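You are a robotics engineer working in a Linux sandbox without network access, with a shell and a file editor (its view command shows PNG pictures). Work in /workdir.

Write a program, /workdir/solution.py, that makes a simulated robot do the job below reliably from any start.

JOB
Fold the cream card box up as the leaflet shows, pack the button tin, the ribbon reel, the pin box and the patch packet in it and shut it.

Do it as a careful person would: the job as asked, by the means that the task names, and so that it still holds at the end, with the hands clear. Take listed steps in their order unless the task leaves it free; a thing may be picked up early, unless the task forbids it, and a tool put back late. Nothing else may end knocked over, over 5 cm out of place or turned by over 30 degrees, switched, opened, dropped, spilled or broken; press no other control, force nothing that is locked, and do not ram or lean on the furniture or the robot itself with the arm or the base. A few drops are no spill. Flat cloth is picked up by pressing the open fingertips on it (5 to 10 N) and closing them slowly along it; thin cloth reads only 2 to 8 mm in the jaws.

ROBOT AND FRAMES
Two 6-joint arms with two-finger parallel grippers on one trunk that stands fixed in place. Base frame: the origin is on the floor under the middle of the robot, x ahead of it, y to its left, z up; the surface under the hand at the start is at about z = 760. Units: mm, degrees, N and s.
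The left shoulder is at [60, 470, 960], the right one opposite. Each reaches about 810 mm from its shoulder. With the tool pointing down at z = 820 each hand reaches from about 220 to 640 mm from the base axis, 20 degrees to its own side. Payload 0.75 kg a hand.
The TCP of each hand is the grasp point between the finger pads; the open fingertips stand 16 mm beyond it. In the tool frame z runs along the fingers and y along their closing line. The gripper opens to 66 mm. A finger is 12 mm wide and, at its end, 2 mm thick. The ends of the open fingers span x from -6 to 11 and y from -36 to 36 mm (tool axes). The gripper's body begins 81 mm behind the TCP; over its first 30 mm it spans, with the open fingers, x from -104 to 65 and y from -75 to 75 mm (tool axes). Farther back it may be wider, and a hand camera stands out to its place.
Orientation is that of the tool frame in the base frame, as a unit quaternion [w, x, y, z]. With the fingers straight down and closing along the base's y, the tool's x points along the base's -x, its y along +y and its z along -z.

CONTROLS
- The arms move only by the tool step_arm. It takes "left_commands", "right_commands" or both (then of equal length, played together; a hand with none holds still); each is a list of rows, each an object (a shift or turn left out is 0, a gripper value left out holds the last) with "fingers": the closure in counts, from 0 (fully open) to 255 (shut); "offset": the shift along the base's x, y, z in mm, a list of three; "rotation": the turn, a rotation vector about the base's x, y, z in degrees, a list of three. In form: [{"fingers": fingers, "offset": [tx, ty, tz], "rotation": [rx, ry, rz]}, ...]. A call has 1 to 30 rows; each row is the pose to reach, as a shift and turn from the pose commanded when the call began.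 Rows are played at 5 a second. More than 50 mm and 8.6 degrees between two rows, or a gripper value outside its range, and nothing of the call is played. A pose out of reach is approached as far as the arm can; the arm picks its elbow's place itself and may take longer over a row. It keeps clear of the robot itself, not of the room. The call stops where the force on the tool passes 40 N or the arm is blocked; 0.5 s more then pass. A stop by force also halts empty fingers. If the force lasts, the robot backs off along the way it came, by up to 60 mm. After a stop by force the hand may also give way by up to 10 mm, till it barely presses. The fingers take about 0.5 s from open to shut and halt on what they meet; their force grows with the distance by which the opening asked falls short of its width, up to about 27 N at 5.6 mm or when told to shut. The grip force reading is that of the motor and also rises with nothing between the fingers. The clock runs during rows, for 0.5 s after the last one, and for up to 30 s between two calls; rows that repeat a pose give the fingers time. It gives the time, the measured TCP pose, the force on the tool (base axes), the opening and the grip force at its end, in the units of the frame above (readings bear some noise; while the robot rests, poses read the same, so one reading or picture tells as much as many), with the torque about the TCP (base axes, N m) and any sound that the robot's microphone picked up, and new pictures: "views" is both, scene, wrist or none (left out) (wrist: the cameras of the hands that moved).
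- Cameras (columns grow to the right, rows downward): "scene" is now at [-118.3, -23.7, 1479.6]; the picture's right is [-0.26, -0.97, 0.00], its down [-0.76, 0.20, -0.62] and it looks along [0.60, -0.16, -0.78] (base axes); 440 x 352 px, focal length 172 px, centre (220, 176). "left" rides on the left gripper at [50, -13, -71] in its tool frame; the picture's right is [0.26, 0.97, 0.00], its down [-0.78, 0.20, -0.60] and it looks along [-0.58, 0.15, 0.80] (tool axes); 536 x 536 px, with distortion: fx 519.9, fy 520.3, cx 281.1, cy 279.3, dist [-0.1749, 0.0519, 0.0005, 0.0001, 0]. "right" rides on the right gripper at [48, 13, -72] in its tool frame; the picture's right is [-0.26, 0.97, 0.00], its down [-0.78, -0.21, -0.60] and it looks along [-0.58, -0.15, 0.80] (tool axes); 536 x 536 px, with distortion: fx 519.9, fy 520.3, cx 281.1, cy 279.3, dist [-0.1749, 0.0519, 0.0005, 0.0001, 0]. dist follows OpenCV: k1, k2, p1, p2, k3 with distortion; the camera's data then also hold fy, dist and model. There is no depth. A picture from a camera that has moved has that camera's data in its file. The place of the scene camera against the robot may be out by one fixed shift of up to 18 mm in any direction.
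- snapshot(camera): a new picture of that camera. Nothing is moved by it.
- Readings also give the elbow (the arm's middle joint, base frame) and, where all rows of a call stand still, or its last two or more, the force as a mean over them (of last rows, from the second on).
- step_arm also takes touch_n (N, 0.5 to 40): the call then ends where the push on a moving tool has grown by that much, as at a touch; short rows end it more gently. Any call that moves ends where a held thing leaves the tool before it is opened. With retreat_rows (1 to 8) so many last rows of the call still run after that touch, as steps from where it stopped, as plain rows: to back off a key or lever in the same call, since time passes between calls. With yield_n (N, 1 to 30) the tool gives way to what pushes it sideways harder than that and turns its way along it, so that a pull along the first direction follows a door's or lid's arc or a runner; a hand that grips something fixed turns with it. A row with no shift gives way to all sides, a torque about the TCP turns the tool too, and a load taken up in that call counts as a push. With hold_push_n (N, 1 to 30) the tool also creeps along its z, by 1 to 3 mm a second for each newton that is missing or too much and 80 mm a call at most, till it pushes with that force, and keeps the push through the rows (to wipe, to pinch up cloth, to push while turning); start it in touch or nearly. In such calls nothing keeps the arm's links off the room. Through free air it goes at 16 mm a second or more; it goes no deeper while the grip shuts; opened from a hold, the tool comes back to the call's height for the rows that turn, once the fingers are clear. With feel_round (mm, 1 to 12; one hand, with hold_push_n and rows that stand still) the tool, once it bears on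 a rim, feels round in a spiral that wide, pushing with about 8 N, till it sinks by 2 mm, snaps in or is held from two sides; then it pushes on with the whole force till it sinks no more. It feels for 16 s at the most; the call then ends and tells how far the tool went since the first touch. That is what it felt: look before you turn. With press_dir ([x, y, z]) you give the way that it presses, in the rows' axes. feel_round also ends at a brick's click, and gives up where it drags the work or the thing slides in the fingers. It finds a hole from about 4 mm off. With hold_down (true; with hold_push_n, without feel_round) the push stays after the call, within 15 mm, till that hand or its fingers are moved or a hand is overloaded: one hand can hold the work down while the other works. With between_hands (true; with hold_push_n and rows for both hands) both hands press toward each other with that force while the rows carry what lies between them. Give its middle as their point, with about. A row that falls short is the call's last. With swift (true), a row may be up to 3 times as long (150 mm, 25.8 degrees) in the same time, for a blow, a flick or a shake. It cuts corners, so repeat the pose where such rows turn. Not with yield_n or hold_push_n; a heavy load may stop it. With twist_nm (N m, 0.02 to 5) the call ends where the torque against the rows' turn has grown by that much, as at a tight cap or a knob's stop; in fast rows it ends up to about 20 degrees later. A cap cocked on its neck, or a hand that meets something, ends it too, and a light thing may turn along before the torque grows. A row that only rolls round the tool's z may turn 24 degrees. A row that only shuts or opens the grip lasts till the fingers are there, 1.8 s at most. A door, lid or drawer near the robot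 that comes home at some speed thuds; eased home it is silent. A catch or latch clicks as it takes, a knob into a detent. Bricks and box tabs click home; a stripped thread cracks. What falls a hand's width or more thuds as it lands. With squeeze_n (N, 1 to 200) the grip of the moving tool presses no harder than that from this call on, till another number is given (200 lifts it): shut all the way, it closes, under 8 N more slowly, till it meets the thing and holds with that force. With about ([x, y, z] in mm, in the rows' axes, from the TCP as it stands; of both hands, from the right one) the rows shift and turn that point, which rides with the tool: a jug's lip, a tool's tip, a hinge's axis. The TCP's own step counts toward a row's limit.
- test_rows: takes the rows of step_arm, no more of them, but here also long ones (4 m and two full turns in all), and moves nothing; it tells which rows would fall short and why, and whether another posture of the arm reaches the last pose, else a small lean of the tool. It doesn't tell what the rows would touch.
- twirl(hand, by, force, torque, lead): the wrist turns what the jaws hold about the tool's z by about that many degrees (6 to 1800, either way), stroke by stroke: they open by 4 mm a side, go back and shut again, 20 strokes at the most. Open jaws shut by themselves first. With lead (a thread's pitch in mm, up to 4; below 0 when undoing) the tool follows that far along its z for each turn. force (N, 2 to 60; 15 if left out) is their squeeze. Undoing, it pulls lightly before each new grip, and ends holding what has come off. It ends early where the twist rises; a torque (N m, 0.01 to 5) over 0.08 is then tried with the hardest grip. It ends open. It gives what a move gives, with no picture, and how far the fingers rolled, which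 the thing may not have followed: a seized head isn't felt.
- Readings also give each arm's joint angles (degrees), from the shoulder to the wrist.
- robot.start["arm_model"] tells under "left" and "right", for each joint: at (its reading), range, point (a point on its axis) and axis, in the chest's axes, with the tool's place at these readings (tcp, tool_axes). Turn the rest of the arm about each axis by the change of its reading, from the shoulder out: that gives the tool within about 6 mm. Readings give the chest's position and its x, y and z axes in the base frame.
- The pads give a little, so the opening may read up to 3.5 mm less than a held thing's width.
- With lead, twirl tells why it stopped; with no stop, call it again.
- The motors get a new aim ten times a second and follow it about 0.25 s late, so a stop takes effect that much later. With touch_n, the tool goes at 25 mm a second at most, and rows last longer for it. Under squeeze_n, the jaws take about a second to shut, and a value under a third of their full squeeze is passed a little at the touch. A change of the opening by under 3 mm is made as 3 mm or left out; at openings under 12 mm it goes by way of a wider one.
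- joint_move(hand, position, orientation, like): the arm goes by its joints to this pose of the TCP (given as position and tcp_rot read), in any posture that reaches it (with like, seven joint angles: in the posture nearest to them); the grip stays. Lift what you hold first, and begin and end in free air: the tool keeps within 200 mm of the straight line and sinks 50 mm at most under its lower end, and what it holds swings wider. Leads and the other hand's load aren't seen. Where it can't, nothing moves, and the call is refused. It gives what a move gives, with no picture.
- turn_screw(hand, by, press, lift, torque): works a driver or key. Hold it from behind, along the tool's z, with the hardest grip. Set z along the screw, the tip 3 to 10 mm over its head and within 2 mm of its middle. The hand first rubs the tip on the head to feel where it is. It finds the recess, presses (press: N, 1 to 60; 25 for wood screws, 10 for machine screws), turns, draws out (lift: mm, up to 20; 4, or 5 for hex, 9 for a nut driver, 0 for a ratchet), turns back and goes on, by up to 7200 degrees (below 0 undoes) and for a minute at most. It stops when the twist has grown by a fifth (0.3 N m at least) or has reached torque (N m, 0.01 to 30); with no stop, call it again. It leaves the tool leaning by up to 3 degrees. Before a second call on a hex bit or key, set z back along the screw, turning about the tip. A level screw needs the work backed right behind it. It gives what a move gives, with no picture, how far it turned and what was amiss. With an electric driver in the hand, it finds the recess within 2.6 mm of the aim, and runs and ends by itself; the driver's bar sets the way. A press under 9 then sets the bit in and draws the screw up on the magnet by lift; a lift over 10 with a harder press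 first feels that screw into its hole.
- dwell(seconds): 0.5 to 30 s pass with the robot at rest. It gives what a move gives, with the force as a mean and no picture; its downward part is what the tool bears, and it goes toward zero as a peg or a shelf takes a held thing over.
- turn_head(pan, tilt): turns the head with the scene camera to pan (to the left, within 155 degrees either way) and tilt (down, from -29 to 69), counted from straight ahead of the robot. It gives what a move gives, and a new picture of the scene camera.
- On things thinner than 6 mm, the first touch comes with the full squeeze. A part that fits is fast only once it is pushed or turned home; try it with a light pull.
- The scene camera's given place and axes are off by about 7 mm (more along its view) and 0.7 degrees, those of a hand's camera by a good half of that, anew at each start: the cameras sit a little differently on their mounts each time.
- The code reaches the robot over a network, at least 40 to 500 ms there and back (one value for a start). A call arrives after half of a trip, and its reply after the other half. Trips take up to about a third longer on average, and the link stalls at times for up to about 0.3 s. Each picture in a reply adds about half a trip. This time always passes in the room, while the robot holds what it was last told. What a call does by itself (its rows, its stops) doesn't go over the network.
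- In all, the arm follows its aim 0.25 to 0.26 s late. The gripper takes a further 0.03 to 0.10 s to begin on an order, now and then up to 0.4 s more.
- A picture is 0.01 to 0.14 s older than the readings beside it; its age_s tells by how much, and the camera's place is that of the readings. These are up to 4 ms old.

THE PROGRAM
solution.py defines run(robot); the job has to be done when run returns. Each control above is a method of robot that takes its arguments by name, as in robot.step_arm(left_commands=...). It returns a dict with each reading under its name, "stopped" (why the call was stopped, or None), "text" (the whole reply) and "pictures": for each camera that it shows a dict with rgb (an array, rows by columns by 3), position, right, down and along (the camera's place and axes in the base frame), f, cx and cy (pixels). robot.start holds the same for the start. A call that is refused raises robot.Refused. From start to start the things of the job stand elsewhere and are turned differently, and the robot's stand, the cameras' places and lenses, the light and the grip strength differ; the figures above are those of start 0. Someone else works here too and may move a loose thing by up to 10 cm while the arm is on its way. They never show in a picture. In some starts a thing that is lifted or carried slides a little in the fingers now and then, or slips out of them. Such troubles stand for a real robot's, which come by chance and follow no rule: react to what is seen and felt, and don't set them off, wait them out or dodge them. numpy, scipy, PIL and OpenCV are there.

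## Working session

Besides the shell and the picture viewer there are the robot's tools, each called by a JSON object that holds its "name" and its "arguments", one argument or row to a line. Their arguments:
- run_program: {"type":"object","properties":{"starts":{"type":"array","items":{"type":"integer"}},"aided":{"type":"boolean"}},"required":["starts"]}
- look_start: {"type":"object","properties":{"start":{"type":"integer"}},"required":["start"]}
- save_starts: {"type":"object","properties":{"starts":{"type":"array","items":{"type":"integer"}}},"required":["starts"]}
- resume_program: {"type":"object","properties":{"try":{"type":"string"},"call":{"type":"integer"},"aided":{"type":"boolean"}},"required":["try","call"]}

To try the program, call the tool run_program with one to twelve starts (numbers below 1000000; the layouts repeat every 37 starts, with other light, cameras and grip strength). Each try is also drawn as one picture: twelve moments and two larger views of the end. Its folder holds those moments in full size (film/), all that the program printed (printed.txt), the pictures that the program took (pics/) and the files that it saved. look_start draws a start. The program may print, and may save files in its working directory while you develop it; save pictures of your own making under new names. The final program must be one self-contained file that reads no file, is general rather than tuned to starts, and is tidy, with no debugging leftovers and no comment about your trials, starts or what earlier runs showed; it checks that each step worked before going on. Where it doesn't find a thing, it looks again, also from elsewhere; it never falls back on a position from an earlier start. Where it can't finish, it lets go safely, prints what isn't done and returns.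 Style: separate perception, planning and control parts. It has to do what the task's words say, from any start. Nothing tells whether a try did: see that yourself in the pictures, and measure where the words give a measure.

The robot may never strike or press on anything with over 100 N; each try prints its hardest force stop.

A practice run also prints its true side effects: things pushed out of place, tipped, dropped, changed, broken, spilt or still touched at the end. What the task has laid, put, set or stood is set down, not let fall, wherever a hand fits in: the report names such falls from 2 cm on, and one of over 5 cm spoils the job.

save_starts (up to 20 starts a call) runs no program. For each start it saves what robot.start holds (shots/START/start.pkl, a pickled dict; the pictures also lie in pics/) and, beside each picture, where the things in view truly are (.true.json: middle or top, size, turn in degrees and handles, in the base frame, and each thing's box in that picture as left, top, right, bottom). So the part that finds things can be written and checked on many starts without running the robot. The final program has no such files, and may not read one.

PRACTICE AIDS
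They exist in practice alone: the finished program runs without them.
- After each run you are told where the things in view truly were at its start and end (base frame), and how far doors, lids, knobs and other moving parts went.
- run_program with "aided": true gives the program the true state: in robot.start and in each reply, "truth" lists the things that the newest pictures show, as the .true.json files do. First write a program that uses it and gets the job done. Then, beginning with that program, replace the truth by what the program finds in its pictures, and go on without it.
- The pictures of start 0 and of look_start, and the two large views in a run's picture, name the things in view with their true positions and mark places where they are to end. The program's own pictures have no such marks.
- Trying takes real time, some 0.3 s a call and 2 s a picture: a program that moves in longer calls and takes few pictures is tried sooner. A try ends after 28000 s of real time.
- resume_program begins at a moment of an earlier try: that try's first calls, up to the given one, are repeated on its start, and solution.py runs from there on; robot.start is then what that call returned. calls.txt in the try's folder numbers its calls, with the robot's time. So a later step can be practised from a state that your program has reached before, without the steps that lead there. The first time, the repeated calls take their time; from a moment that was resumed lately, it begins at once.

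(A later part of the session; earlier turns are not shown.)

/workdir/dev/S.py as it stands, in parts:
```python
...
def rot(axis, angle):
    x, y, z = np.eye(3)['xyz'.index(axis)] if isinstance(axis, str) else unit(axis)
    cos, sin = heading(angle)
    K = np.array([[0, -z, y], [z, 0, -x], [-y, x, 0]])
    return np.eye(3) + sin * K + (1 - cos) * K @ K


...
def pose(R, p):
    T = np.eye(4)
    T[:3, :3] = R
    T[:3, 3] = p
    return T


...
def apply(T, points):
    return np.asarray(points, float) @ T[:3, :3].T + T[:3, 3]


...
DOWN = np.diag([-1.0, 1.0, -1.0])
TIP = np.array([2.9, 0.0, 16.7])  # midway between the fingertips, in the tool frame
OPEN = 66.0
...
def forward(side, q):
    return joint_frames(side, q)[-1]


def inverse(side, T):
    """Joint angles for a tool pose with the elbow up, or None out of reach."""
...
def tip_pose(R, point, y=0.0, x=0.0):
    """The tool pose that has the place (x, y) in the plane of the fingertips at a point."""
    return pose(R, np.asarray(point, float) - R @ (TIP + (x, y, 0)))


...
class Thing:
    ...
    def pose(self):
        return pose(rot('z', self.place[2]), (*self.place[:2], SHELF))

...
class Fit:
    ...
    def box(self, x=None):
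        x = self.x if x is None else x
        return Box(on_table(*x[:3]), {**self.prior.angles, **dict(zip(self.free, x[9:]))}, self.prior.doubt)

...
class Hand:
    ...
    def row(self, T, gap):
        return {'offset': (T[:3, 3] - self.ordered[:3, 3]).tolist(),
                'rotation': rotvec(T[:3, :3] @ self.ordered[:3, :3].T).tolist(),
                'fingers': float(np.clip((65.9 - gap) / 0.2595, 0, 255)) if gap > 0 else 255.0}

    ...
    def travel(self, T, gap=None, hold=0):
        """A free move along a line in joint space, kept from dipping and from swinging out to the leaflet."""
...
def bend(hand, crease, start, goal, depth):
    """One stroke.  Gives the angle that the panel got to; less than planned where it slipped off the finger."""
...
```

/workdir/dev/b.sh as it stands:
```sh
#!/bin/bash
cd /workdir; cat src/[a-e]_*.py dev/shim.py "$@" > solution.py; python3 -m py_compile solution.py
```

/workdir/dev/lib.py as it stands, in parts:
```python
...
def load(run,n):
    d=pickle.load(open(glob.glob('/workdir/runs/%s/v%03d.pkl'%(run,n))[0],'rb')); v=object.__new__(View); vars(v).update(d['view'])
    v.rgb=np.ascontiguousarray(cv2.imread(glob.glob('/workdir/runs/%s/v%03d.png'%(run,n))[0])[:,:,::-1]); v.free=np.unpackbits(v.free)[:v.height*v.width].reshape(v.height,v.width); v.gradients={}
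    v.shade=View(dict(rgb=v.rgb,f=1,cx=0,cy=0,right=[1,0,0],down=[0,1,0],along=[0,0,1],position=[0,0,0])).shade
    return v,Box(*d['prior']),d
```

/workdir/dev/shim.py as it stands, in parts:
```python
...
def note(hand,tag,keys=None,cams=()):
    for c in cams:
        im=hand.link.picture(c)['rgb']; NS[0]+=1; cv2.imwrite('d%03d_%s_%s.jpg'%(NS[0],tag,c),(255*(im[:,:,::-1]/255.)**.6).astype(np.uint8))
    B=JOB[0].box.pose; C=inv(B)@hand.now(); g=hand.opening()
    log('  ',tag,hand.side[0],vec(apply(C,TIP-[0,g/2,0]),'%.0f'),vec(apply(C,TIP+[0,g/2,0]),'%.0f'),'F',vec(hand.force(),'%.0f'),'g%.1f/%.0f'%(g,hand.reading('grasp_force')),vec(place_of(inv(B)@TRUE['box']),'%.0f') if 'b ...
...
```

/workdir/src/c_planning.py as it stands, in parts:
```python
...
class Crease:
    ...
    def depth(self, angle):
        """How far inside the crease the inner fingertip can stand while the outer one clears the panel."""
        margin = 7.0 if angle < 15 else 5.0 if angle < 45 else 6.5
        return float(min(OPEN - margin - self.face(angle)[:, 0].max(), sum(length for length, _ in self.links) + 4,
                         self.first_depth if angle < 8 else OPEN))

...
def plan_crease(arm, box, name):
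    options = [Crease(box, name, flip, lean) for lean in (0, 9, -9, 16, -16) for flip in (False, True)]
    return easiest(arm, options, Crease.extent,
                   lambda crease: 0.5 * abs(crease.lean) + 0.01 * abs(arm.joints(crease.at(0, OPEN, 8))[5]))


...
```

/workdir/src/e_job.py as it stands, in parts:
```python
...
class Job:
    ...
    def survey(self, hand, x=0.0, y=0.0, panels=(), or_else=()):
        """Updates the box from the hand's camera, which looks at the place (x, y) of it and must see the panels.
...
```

```bash
cd /workdir; d=$(ls -d runs/* | tail -1); echo $d; cat $d/log.txt | cut -c1-200; for s in 10 14; do cut -c1-180 runs/091_start$s/log.txt | grep -v SHORT | head -22; done; grep SHORT runs/091_start14/log.txt | head -3
```

```text
runs/095_start17
RESUME /workdir/runs/091_start17/ck_pack.pkl
 t2088 l v96 [387 -215 -5] [-1 7 0] 0.76/542 
 t2108 r v97 [389 -213 -4] [1 9 1] 0.73/381 
 t2159 l v98 [387 -209 -5] [-1 8 1] 0.75/312 
 t2207 l v99 [391 -207 -4] [-1 7 1] 0.79/208 
  lead False 50.28448152374857 lid=87 flap=52
 t2220 l v100 [394 -204 -5] [1 9 0] 0.57/215 lid=73(+10 0.5) flap=52(-13 0.2)
 t2277 l v101 [392 -202 -5] [-1 6 1] 0.73/228 
  lead True 91.0 lid=88 flap=90
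 t2301 r v102 [393 -203 -5] [-0 5 1] 0.81/240 w-=98(-16 0.7)
  closure 175 back=87 lid=88 flap=90
 t2318 r v103 [392 -204 -5] [-1 5 1] 0.65/342 lid=92(-0 0.7) w-=98(-15 0.6)
  closure 180 back=88 lid=92 flap=87
CK shut 2330.3 be-=90 w-=98 s-=91 back=88 be+=90 lid=92 top=88 w+=100 s+=91 inner=92 fe-=90 front=89 fe+=90 flap=87
END 2339.4 be-=90 w-=98 s-=91 back=88 be+=90 lid=92 top=88 w+=100 s+=91 inner=92 fe-=90 front=89 fe+=90 flap=87
 t125 cal right [0.0 -0.1 -0.2 -1.9 -0.8 2.1 -0.1 -0.1 -0.1 3.4 -1.7 6.0] [6.6 -4.9 -0.4]
CK find_work 138.8 
 t141 r v18 [400 -159 -11] [6 -5 -0] 0.96/154 
  bend 0->50 d8 lean 0 [13.8]
 t176 r v19 [399 -158 -11] [5 -5 -0] 0.97/126 s-=0(-0 0.9)
  bend 0->50 d8 lean 0 [12.4]
 t210 r v20 [399 -157 -11] [5 -4 -0] 0.97/136 s-=0(+0 1.0)
  bend 0->50 d8 lean 0 [12.9]
 t241 r v21 [399 -157 -11] [6 -4 -0] 0.98/123 s-=0(+0 0.9)
  bend 0->35 d8 lean 0 [12.2]
 t274 r v22 [398 -158 -11] [5 -5 -0] 0.96/141 s-=0(+0 1.0)
  bend 0->35 d8 lean 0 [11.5]
 t307 r v23 [398 -157 -11] [6 -5 -0] 0.96/127 s-=0(+0 1.0)
  bend 0->50 d8 lean 0 [12.0]
 t341 r v24 [397 -157 -11] [5 -5 -0] 0.96/128 s-=0(+0 1.0)
  bend 0->50 d8 lean 0 [11.7]
 t374 r v25 [397 -157 -11] [6 -5 -0] 0.98/123 s-=0(-0 1.0)
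  bend 0->50 d8 lean 0 [10.4]
 t409 r v26 [397 -156 -11] [5 -4 -0] 0.98/125 s-=1(+0 0.9)
FAIL Unfinished('the side springs back') [('fold_sides', 1849), ('crease', 1846)]
END 418.4 s-=1
 t57 cal right [0.0 0.4 -0.1 -0.4 1.7 1.2 -0.0 0.1 0.1 -0.9 -1.9 8.1] [-5.4 -1.7 -0.5]
CK find_work 66.5 
 t71 r v11 [342 -205 4] [-5 -1 -1] 0.83/108 
  bend 0->40 d8 lean 0 [-12.8 -10.8 -16.5]
 t152 r v13(x2) [341 -203 4] [-6 1 -1] 0.90/137 s-=0(-1 0.8)
  bend 0->40 d8 lean 0 [-10.6 -10.8 -13.4]
 t230 r v14 [342 -203 4] [-5 1 -1] 0.82/130 s-=0(-1 0.6)
  bend 0->40 d8 lean 0 [-7.8 -10.8 -13.4]
 t305 r v15 [341 -203 4] [-6 1 -1] 0.83/130 s-=0(-0 0.6)
  bend 0->40 d8 lean 0 [-7.8 -10.8 -25.8]
 t382 r v16 [341 -202 5] [-6 2 -0] 0.84/130 s-=0(-0 0.6)
  bend 0->40 d8 lean 0 [-10.3 -10.8 -16.5]
 t458 r v17 [341 -203 5] [-6 1 -0] 0.84/130 s-=0(-0 0.6)
  bend 0->40 d8 lean 0 [-19.6 -13.6 -12.8]
 t533 r v18 [341 -203 4] [-6 1 -1] 0.84/129 s-=0(-0 0.6)
  bend 0->40 d8 lean 0 [-10.0 -16.1 -16.2]
 t615 r v20(x2) [341 -203 4] [-6 1 -1] 0.91/135 s-=0(-1 0.8)
  bend 0->40 d8 lean 0 [-7.5 -10.8 -13.4]
 t692 r v21 [341 -203 4] [-6 1 -1] 0.82/130 s-=0(-0 0.6)
FAIL Unfinished('the side springs back') [('fold_sides', 1849), ('crease', 1846)]
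END 702.1 
  SHORT right  an: row 4 (row 4: the arm would meet the robot's body; short by 5.0 mm and 0.0 degrees)
  SHORT right  an: row 1 (row 1: the arm would meet the robot's body; short by 4.0 mm and 0.0 degrees)
  SHORT right  an: row 1 (row 1: the arm would meet the robot's body; short by 5.0 mm and 0.0 degrees)
```

```bash
cd /workdir/dev; cat > x1.py <<'E'
def setup(job):
    OPT['before']='fold_sides'
def extra(job):
    h=job.right
    if job.box.pose[1,3]>-180:
        job.survey(h,-50,20); c=plan_crease(h.arm,job.box,'side-')
        OPT['trace']=1; OPT['keys']=['side-']
        global catch_edge
        f=catch_edge
        def g(hand,*a):
            note(hand,'stood',cams=('right','scene')); r=f(hand,*a); note(hand,'caught',cams=('right',)); return r
        catch_edge=g
        bend(h,c,0,162,c.depth(0)); return
    res=[]
    h.travel(pose(DOWN,(400,-300,1000)),OPEN)
    for y in (-60,-130,-200,-270,-340,-410,-480,-550):
      for yaw in (0,90,180,270):
        for tx,ty in ((0,0),(16,0),(-16,0),(0,12),(0,-12)):
            R=rot('x',tx)@rot('y',ty)@rot('z',yaw)@DOWN
            Ts=[tip_pose(R,(x,y,763)) for x in np.arange(340,150,-7.0)]
            if inverse('right',Ts[0]) is None or abs(inverse('right',Ts[0])[5])>165: continue
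            q0,q1=h.q,inverse('right',Ts[0])
            rows=[h.row(forward('right',(q0+q1)/2),66)]+[h.row(T,66) for T in Ts]
            r=job.link.robot.test_rows(right_commands=rows)
            res.append((y,yaw,tx,ty,Ts,r['text']))
    pickle.dump(res,open('rows.pkl','wb'))
E
cd ..; dev/b.sh dev/x1.py
```

```text
(no output)
```

{"name": "run_program", "arguments": {
  "starts": [14,10],
  "aided": true
}}

```text
start 14: the program ran to its end; ended at 113 s after 178 calls; force stops 0; side effects: none; picture: runs/096_start14/film.png
truly, at the start (base frame, mm): cream card box middle [347.0, -204.0, 761.0], turned -175.0 degrees; button tin middle [426.0, 180.0, 774.0], turned -87.0 degrees; cream card box inside top [347.0, -206.0, 763.0], turned -175.0 degrees; ribbon reel middle [344.0, 89.0, 774.0], turned -87.0 degrees; pin box middle [430.0, 94.0, 773.0], turned -87.0 degrees; patch packet middle [340.0, 175.0, 774.0], turned -87.0 degrees; wooden tray middle [385.0, 135.0, 766.0], turned -87.0 degrees; cream card box inner wall middle [333.0, -30.0, 761.0], turned to 0.0 degrees (shut 90.0, open 0.0); cream card box wall top middle [335.0, -58.0, 761.0], turned to -0.0 degrees (shut 90.0, open 0.0); cream card box front wall middle [337.0, -87.0, 761.0], turned to -0.0 degrees (shut 90.0, open 0.0); cream card box left front ear middle [459.0, -77.0, 761.0], turned to -0.0 degrees (shut 90.0, open 0.0); cream card box right front ear middle [215.0, -97.0, 761.0], turned to 0.0 degrees (shut 90.0, open 0.0); cream card box right side middle [225.0, -214.0, 761.0], turned to 0.0 degrees (shut 90.0, open 0.0); cream card box left side middle [468.0, -194.0, 761.0], turned to 0.0 degrees (shut 90.0, open 0.0); cream card box back wall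 middle [356.0, -321.0, 761.0], turned to -0.0 degrees (shut 90.0, open 0.0); cream card box right back ear middle [234.0, -330.0, 761.0], turned to 0.0 degrees (shut 90.0, open 0.0)
truly, at the end (base frame, mm): cream card box middle [347.0, -204.0, 761.0], turned -175.0 degrees; button tin middle [426.0, 180.0, 774.0], turned -87.0 degrees; cream card box inside top [347.0, -206.0, 763.0], turned -175.0 degrees; ribbon reel middle [344.0, 89.0, 774.0], turned -87.0 degrees; pin box middle [430.0, 94.0, 773.0], turned -87.0 degrees; patch packet middle [340.0, 175.0, 774.0], turned -87.0 degrees; cream card box back wall middle [356.0, -321.0, 761.0], turned to -0.0 degrees (shut 90.0, open 0.0); cream card box left back ear middle [477.0, -311.0, 761.0], turned to 0.0 degrees (shut 90.0, open 0.0); cream card box left side middle [468.0, -194.0, 761.0], turned to 0.0 degrees (shut 90.0, open 0.0); cream card box lid middle [365.0, -433.0, 761.0], turned to 0.0 degrees (shut 90.0, open 0.0); cream card box left lid wing middle [477.0, -427.0, 761.0], turned to 0.0 degrees (shut 90.0, open 0.0); cream card box right back ear middle [234.0, -330.0, 761.0], turned to 0.0 degrees (shut 90.0, open 0.0); blue shorts middle [319.0, 491.0, 791.0], its own corners (two of the hem, then the upper outer ends) [[270.0, 507.0, 761.0], [312.0, 391.0, 761.0], [353.0, 440.0, 761.0], [350.0, 485.0, 761.0]], the middle of its top edge [412.0, 521.0, 765.0], 26% lying open; leaflet middle [681.0, -307.0, 893.0], turned -98.0 degrees; cream card box right side middle [225.0, -214.0, 761.0], turned to 0.0 degrees (shut 90.0, open 0.0); cream card box right lid wing middle [253.0, -445.0, 761.0], turned to 0.0 degrees (shut 90.0, open 0.0)
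truly, parts that move: cream card box inner wall turns from 90 (shut) to 0 (open) degrees: 0 at the start, 0 to 0 on the way, 0 at the end; cream card box wall top turns from 90 (shut) to 0 (open) degrees: -0 at the start, -0 to -0 on the way, -0 at the end; cream card box front wall turns from 90 (shut) to 0 (open) degrees: -0 at the start, -0 to -0 on the way, -0 at the end; cream card box left front ear turns from 90 (shut) to 0 (open) degrees: -0 at the start, -0 to -0 on the way, -0 at the end; cream card box right front ear turns from 90 (shut) to 0 (open) degrees: 0 at the start, 0 to 0 on the way, 0 at the end; cream card box right side turns from 90 (shut) to 0 (open) degrees: 0 at the start, 0 to 0 on the way, 0 at the end; cream card box left side turns from 90 (shut) to 0 (open) degrees: 0 at the start, 0 to 0 on the way, 0 at the end; cream card box back wall turns from 90 (shut) to 0 (open) degrees: -0 at the start, -0 to -0 on the way, -0 at the end

start 10: the program ran to its end; ended at 168 s after 64 calls; force stops 0; side effects: none; picture: runs/096_start10/film.png
truly, at the start (base frame, mm): cream card box middle [394.0, -154.0, 761.0], turned 169.0 degrees; button tin middle [445.0, 169.0, 774.0], turned -175.0 degrees; cream card box inside top [394.0, -155.0, 763.0], turned 169.0 degrees; ribbon reel middle [353.0, 248.0, 774.0], turned -175.0 degrees; pin box middle [359.0, 163.0, 773.0], turned -175.0 degrees; patch packet middle [438.0, 255.0, 774.0], turned -175.0 degrees; wooden tray middle [399.0, 209.0, 766.0], turned -175.0 degrees; cream card box right front ear middle [297.0, -15.0, 761.0], turned to -0.0 degrees (shut 90.0, open 0.0); cream card box front wall middle [416.0, -38.0, 761.0], turned to -0.0 degrees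 (shut 90.0, open 0.0); cream card box right side middle [274.0, -131.0, 761.0], turned to 0.0 degrees (shut 90.0, open 0.0); cream card box wall top middle [422.0, -10.0, 761.0], turned to -0.0 degrees (shut 90.0, open 0.0); cream card box inner wall middle [427.0, 18.0, 761.0], turned to -0.0 degrees (shut 90.0, open 0.0); cream card box left front ear middle [536.0, -61.0, 761.0], turned to -0.0 degrees (shut 90.0, open 0.0); cream card box right back ear middle [253.0, -245.0, 761.0], turned to 0.0 degrees (shut 90.0, open 0.0); cream card box back wall middle [372.0, -269.0, 761.0], turned to -0.0 degrees (shut 90.0, open 0.0); cream card box left side middle [514.0, -177.0, 761.0], turned to 0.0 degrees (shut 90.0, open 0.0)
truly, at the end (base frame, mm): cream card box middle [394.0, -153.0, 762.0], turned 169.0 degrees; button tin middle [445.0, 169.0, 774.0], turned -175.0 degrees; ribbon reel middle [353.0, 248.0, 774.0], turned -175.0 degrees; pin box middle [359.0, 163.0, 773.0], turned -175.0 degrees; patch packet middle [438.0, 255.0, 774.0], turned -175.0 degrees; cream card box right side middle [274.0, -129.0, 762.0], turned to 0.1 degrees (shut 90.0, open 0.0); cream card box right front ear middle [297.0, -14.0, 762.0], turned to -0.0 degrees (shut 90.0, open 0.0); cream card box right back ear middle [252.0, -244.0, 762.0], turned to 0.0 degrees (shut 90.0, open 0.0); cream card box front wall middle [416.0, -37.0, 762.0], turned to 0.0 degrees (shut 90.0, open 0.0); cream card box back wall middle [372.0, -268.0, 762.0], turned to -0.0 degrees (shut 90.0, open 0.0); cream card box wall top middle [422.0, -9.0, 762.0], turned to 0.0 degrees (shut 90.0, open 0.0); cream card box inner wall middle [427.0, 19.0, 762.0], turned to -0.0 degrees (shut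 90.0, open 0.0); cream card box right lid wing middle [240.0, -360.0, 762.0], turned to 0.0 degrees (shut 90.0, open 0.0); cream card box left side middle [514.0, -176.0, 761.0], turned to -0.0 degrees (shut 90.0, open 0.0); cream card box lid middle [351.0, -378.0, 761.0], turned to 0.0 degrees (shut 90.0, open 0.0); cream card box left front ear middle [536.0, -60.0, 762.0], turned to 0.0 degrees (shut 90.0, open 0.0)
truly, parts that move: cream card box right front ear turns from 90 (shut) to 0 (open) degrees: -0 at the start, -0 to -0 on the way, -0 at the end; cream card box front wall turns from 90 (shut) to 0 (open) degrees: -0 at the start, -0 to -0 on the way, 0 at the end; cream card box right side turns from 90 (shut) to 0 (open) degrees: 0 at the start, 0 to 0.1 on the way, 0.1 at the end; cream card box wall top turns from 90 (shut) to 0 (open) degrees: -0 at the start, -0 to -0 on the way, 0 at the end; cream card box inner wall turns from 90 (shut) to 0 (open) degrees: -0 at the start, -0 to -0 on the way, -0 at the end; cream card box left front ear turns from 90 (shut) to 0 (open) degrees: -0 at the start, -0 to -0 on the way, 0 at the end; cream card box right back ear turns from 90 (shut) to 0 (open) degrees: 0 at the start, 0 to 0 on the way, 0 at the end; cream card box back wall turns from 90 (shut) to 0 (open) degrees: -0 at the start, -0 to -0 on the way, -0 at the end
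```

```bash
cd /workdir; cat runs/096_start10/log.txt | cut -c1-150; python3 -c "
import pickle
r=pickle.load(open('runs/096_start14/rows.pkl','rb')); print(len(r)); print(r[20][:4],r[20][5][:1200])"
```

```text
 t119 cal right [0.0 -0.3 -0.1 -1.9 -0.8 2.2 -0.1 -0.1 -0.1 3.3 -1.4 6.3] [6.6 -4.7 -0.6]
CK find_work 133.0 
 t136 r v18 [401 -159 -12] [7 -5 -1] 0.98/85 
   s1 r [-88 -1 10] [-154 -1 7] F [0 0 1] g66.1/0 [-7 4 1] 
   p-16 r [-88 -2 4] [-154 -1 1] F [-2 -3 24] g65.9/0 [-7 5 1] 
   stood r [-88 -2 4] [-154 -1 1] F [-2 -3 24] g65.9/0 [-7 5 1] 
   p-16 r [-89 -2 4] [-153 -1 1] F [-6 -5 25] g64.6/13 [-8 5 1] 
   p-16 r [-89 -2 4] [-153 -1 1] F [-5 -5 26] g64.6/9 [-8 5 1] 
   caught r [-89 -2 4] [-153 -1 1] F [-5 -5 26] g64.6/9 [-8 5 1] 
   p-14 r [-89 -2 5] [-147 -2 8] F [-1 -2 18] g58.3/0 [-8 5 1] 
   p-17 r [-89 -2 5] [-144 -2 21] F [-1 -2 21] g57.8/0 [-8 5 1] 
   p-18 r [-89 -1 5] [-139 -1 32] F [-2 -3 23] g56.9/0 [-8 5 1] 
   p-18 r [-89 -2 5] [-129 -1 40] F [-2 -4 23] g52.6/0 [-8 5 1] 
   p-8 r [-89 -1 6] [-129 -1 41] F [2 -1 16] g52.9/0 [-8 5 1] 
   p-8 r [-89 -1 6] [-132 -0 44] F [-1 -1 15] g57.4/0 [-8 5 1] 
   p-8 r [-89 -1 5] [-154 -0 5] F [-2 -3 15] g64.8/0 [-8 5 1] 
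   p-8 r [-89 -1 5] [-154 -0 5] F [-2 -3 15] g64.8/0 [-8 5 1] 
  bend 0->50 d8 lean 0 [14.9]
END 168.2 
151
(-130, 0, 0, 0) right hand would fall short: row 22, 23, 24, 25, 26, 27, 28, 29 (row 22: the arm would meet the robot's body; short by 4.0 mm and 0.0 degrees; no clear posture reaches the last pose from here)
```

```bash
cd /workdir; for s in 0 1 3 4 5 6 8 13 17 30; do echo -n "$s: "; grep -E "bend [0-7]->" runs/091_start$s/log.txt | sed -E 's/.*bend [0-9]+->([0-9]+) (d[0-9]+) lean -?[0-9]+/\2:\1/' | tr '\n' ' '; echo; done; cd dev; python3 -c "
from S import *
import pickle,re
r=pickle.load(open('../runs/096_start14/rows.pkl','rb')); tab={}
for y,yaw,tx,ty,Ts,t in r:
    m=re.search(r'row (\d+): ([^;]*)',t)
    s='-' if not m else '%.0f%s'%(apply(Ts[max(0,int(m.group(1))-2)],TIP)[0],'' if 'body' in m.group(2) else '?')
    tab.setdefault((y,yaw),[]).append(s)
for k,v in tab.items(): print(k,v)
"
```

```text
0: d8:45 [6.1] d8:50 [9.2] d7:50 [3.4]   bend 0->50 d-1 lean 0 [1.0] d16:50 [10.3] d15:55 [13.8] d15:56 [12.9] d15:55 [11.9] 
1: d8:45 [6.0] d8:50 [10.3] d8:47 [4.9] d7:50 [2.1]   bend 0->35 d-0 lean 0 [-3.1] d16:50 [8.4] d15:55 [11.4] d15:50 [9.3] 
3: d8:45 [6.3] d8:50 [10.1] d7:50 [4.8]   bend 0->35 d-1 lean 0 [-3.1] d16:35 [7.8] d15:55 [15.2] d15:55 [11.4] 
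4: d8:45 [6.0] d8:50 [8.4] d7:50 [4.8]   bend 0->45 d-0 lean 0 [-1.7] d16:55 [11.5] d15:40 [15.6] d15:60 [12.3] d15:45 [-2.5 -5.7 -6.1] 
5: d8:50 [7.5] d8:46 [5.5] d8:50 [8.3] d7:50 [5.3]   bend 0->45 d-1 lean 0 [0.0] d16:50 [10.7] d15:60 [17.1] d15:55 [14.6] 
6: d8:50 [8.1] d8:50 [9.0] d7:50 [6.5 2.6]   bend 0->45 d-0 lean 0 [-0.2] d16:55 [11.5] d15:55 [16.2] d15:55 [16.0] 
8: d8:45 [5.5] d8:45 [0.7 5.2] d8:50 [9.4] d7:50 [5.2]   bend 0->45 d-0 lean 0 [-0.9] d16:55 [11.7] d15:55 [14.9] d15:55 [11.5] d15:55 [14.6] 
13: d8:50 [7.5] d8:45 [5.9] d7:50 [4.8]   bend 0->35 d-0 lean 0 [-2.9]   bend 1->51 d-0 lean 0 [0.3] d16:50 [10.2] d15:55 [15.5] d15:60 [16.5] d15:65 [16.7] 
17: d8:45 [4.4] d8:35 [7.9] d7:50 [4.8]   bend 0->45 d-0 lean 0 [-2.3] d16:55 [12.3] d15:60 [16.4] d15:56 [13.0] d16:61 [15.7] d15:55 [13.2] 
30: d8:45 [4.3] d8:35 [7.8] d7:50 [4.5]   bend 0->45 d-1 lean 0 [-1.5] 
(-60, 0) ['193', '193', '193', '179', '207']
(-60, 90) ['228', '235', '228', '214', '263']
(-60, 180) ['200', '200', '200', '186', '214']
(-60, 270) ['228', '228', '228', '214', '263']
(-130, 0) ['200', '193', '193', '179', '207']
(-130, 90) ['228', '235', '228', '214', '263']
(-130, 180) ['200', '200', '200', '186', '214']
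(-130, 270) ['228', '228', '228', '214', '263']
(-200, 0) ['200', '200', '200', '179', '207']
(-200, 90) ['228', '235', '228', '214', '263']
(-200, 180) ['200', '200', '186', '214']
(-200, 270) ['228', '228', '228', '214', '263']
(-270, 0) ['200', '200', '200', '179', '207']
(-270, 90) ['228', '235', '228', '214', '263']
(-270, 180) ['200', '200', '186', '214']
(-270, 270) ['228', '228', '228', '214', '263']
(-340, 0) ['200', '200', '200', '179', '207']
(-340, 90) ['228', '235', '228', '214', '263']
(-340, 180) ['200', '200', '186', '214']
(-340, 270) ['228', '228', '228', '214', '263']
(-410, 0) ['207', '221', '200', '186', '228']
(-410, 90) ['235', '235', '235', '214', '263']
(-410, 180) ['340?', '249', '298']
(-410, 270) ['235', '242', '235', '214', '263']
(-480, 0) ['221', '228', '228', '200', '242']
(-480, 90) ['242', '242', '235', '221', '263']
(-480, 180) ['340?', '270']
(-480, 270) ['242', '242', '235', '221', '263']
(-550, 0) ['214', '193', '228', '193', '235']
(-550, 90) ['228', '235', '242', '214', '263']
(-550, 180) ['340?', '340?', '277', '340?']
(-550, 270) ['228', '228', '242', '214', '263']
```

```bash
cd /workdir; wc -l src/*.py; cat dev/b.sh; tail -40 runs/091_start30/log.txt | cut -c1-220
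```

```text
   387 src/a_geometry.py
   454 src/b_perception.py
   444 src/c_planning.py
   417 src/d_control.py
   454 src/e_job.py
  2156 total
#!/bin/bash
cd /workdir; cat src/[a-e]_*.py dev/shim.py "$@" > solution.py; python3 -m py_compile solution.py
 t314 r v28 [396 -316 1] [2 -1 -0] 0.76/233 s+=21(-1 0.8)
  bend 21->76 d13 lean -16 [15.9]
 t353 r v29 [382 -317 2] [3 1 -0] 0.86/250 s+=40(-0 1.0)
 t371 r v30 [409 -315 -0] [2 0 -0] 0.92/182 
  bend 41->151 d21 lean -16 
 t404 r v31 [412 -314 -0] [3 0 -0] 0.88/312 s+=77(-0 0.9)
CK fold_sides 406.6 fe-=-10 s-=84 be-=-10 s+=77
 t440 r v32 [415 -314 -0] [4 -0 -0] 0.83/262 be+=81(-0 0.7) be-=-10(+8 1.0)
 t473 r v33 [416 -314 -0] [4 1 -0] 0.86/248 fe+=77(+0 0.9) be-=-10(+8 0.0)
 t509 r v34 [412 -318 1] [3 -1 -0] 0.88/257 fe-=82(-0 0.6) be-=-10(+8 0.0)
 t548 r v36(x2) [411 -314 0] [4 -2 -1] 0.77/356 be-=79(+1 0.7)
CK fold_ears 551.9 fe-=81 s-=70 be-=79 fe+=77 s+=63 be+=80
 t554 r v37 [411 -312 0] [4 -0 -1] 0.83/197 
  bend 0->50 d7 lean 0 [4.5]
 t591 r v38 [410 -315 1] [4 -2 -0] 0.83/260 inner=18(-2 1.0)
  bend 16->76 d13 lean 0 [14.5]
 t625 r v39 [408 -329 1] [2 -1 -0] 0.80/257 inner=30(-0 0.9)
 t647 r v40 [409 -310 -0] [3 -1 -0] 0.80/217 
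  bend 28->93 d17 lean 0 [17.2]
 t680 r v41 [408 -322 0] [3 1 0] 0.77/296 inner=40(+1 1.0)
  bend 41->156 d23 lean 0 
 t716 r v42 [405 -320 0] [2 1 -1] 0.83/300 inner=81(+2 1.0)
CK crease_hem 718.2 fe-=81 s-=85 top=1 inner=81 be-=78 fe+=76 s+=63 be+=80
 t719 r v43 [406 -320 0] [3 1 -1] 0.79/349 
  bend 0->45 d-1 lean 0 [-1.5]
 t756 r v44 [408 -320 0] [5 0 -1] 0.74/314 front=19(+1 0.7)
  bend 20->75 d5 lean 0 [8.1]
 t795 r v45 [409 -324 0] [7 -0 0] 0.73/330 front=30(+1 0.6)
  bend 31->84 d10 lean 0 [12.4]
 t830 r v46 [403 -333 0] [2 -1 -1] 0.74/332 front=31(+1 0.6)
CK crease_front 835.0 fe-=82 front=31 s-=80 top=2 inner=81 be-=78 fe+=77 s+=64 be+=79
 t854 r v47 [408 -239 -1] [3 -1 -1] 0.74/358 
 t875 r v48 [408 -238 -0] [3 -2 -0] 0.65/336 
  SOUND heard: click, click
 t1016 r v49 [400 -220 1] [3 6 -0] 0.65/404 front=90(-41 0.4) top=81(-81 0.5)
 t1065 r v53(x4) [407 -246 0] [3 -2 0] 0.56/456 s-=90(+8 0.7) fe+=90(-10 0.1) fe-=90(-17 0.0) front=90(-39 0.2) top=81(-81 0.3)
 t1212 r v55(x2) [403 -242 1] [1 -1 -1] 0.65/328 fe+=90(-12 0.5) fe-=90(-8 0.7) front=90(-19 0.3) top=94(-94 0.1)
 t1366 r v57(x2) [406 -242 3] [5 -3 -0] 0.65/317 s-=90(-14 0.6) fe+=90(-10 0.0) fe-=90(+6 0.0) front=90(-23 0.3) top=94(-94 0.1) inner=86(-5 0.1)
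FAIL Unfinished('its tabs do not stay in their slots') [('tuck_front', 1906)]
END 1386.1 fe-=90 front=90 s-=90 top=94 inner=86 be-=78 fe+=90 s+=90 be+=79 w+=1 flap=1
```

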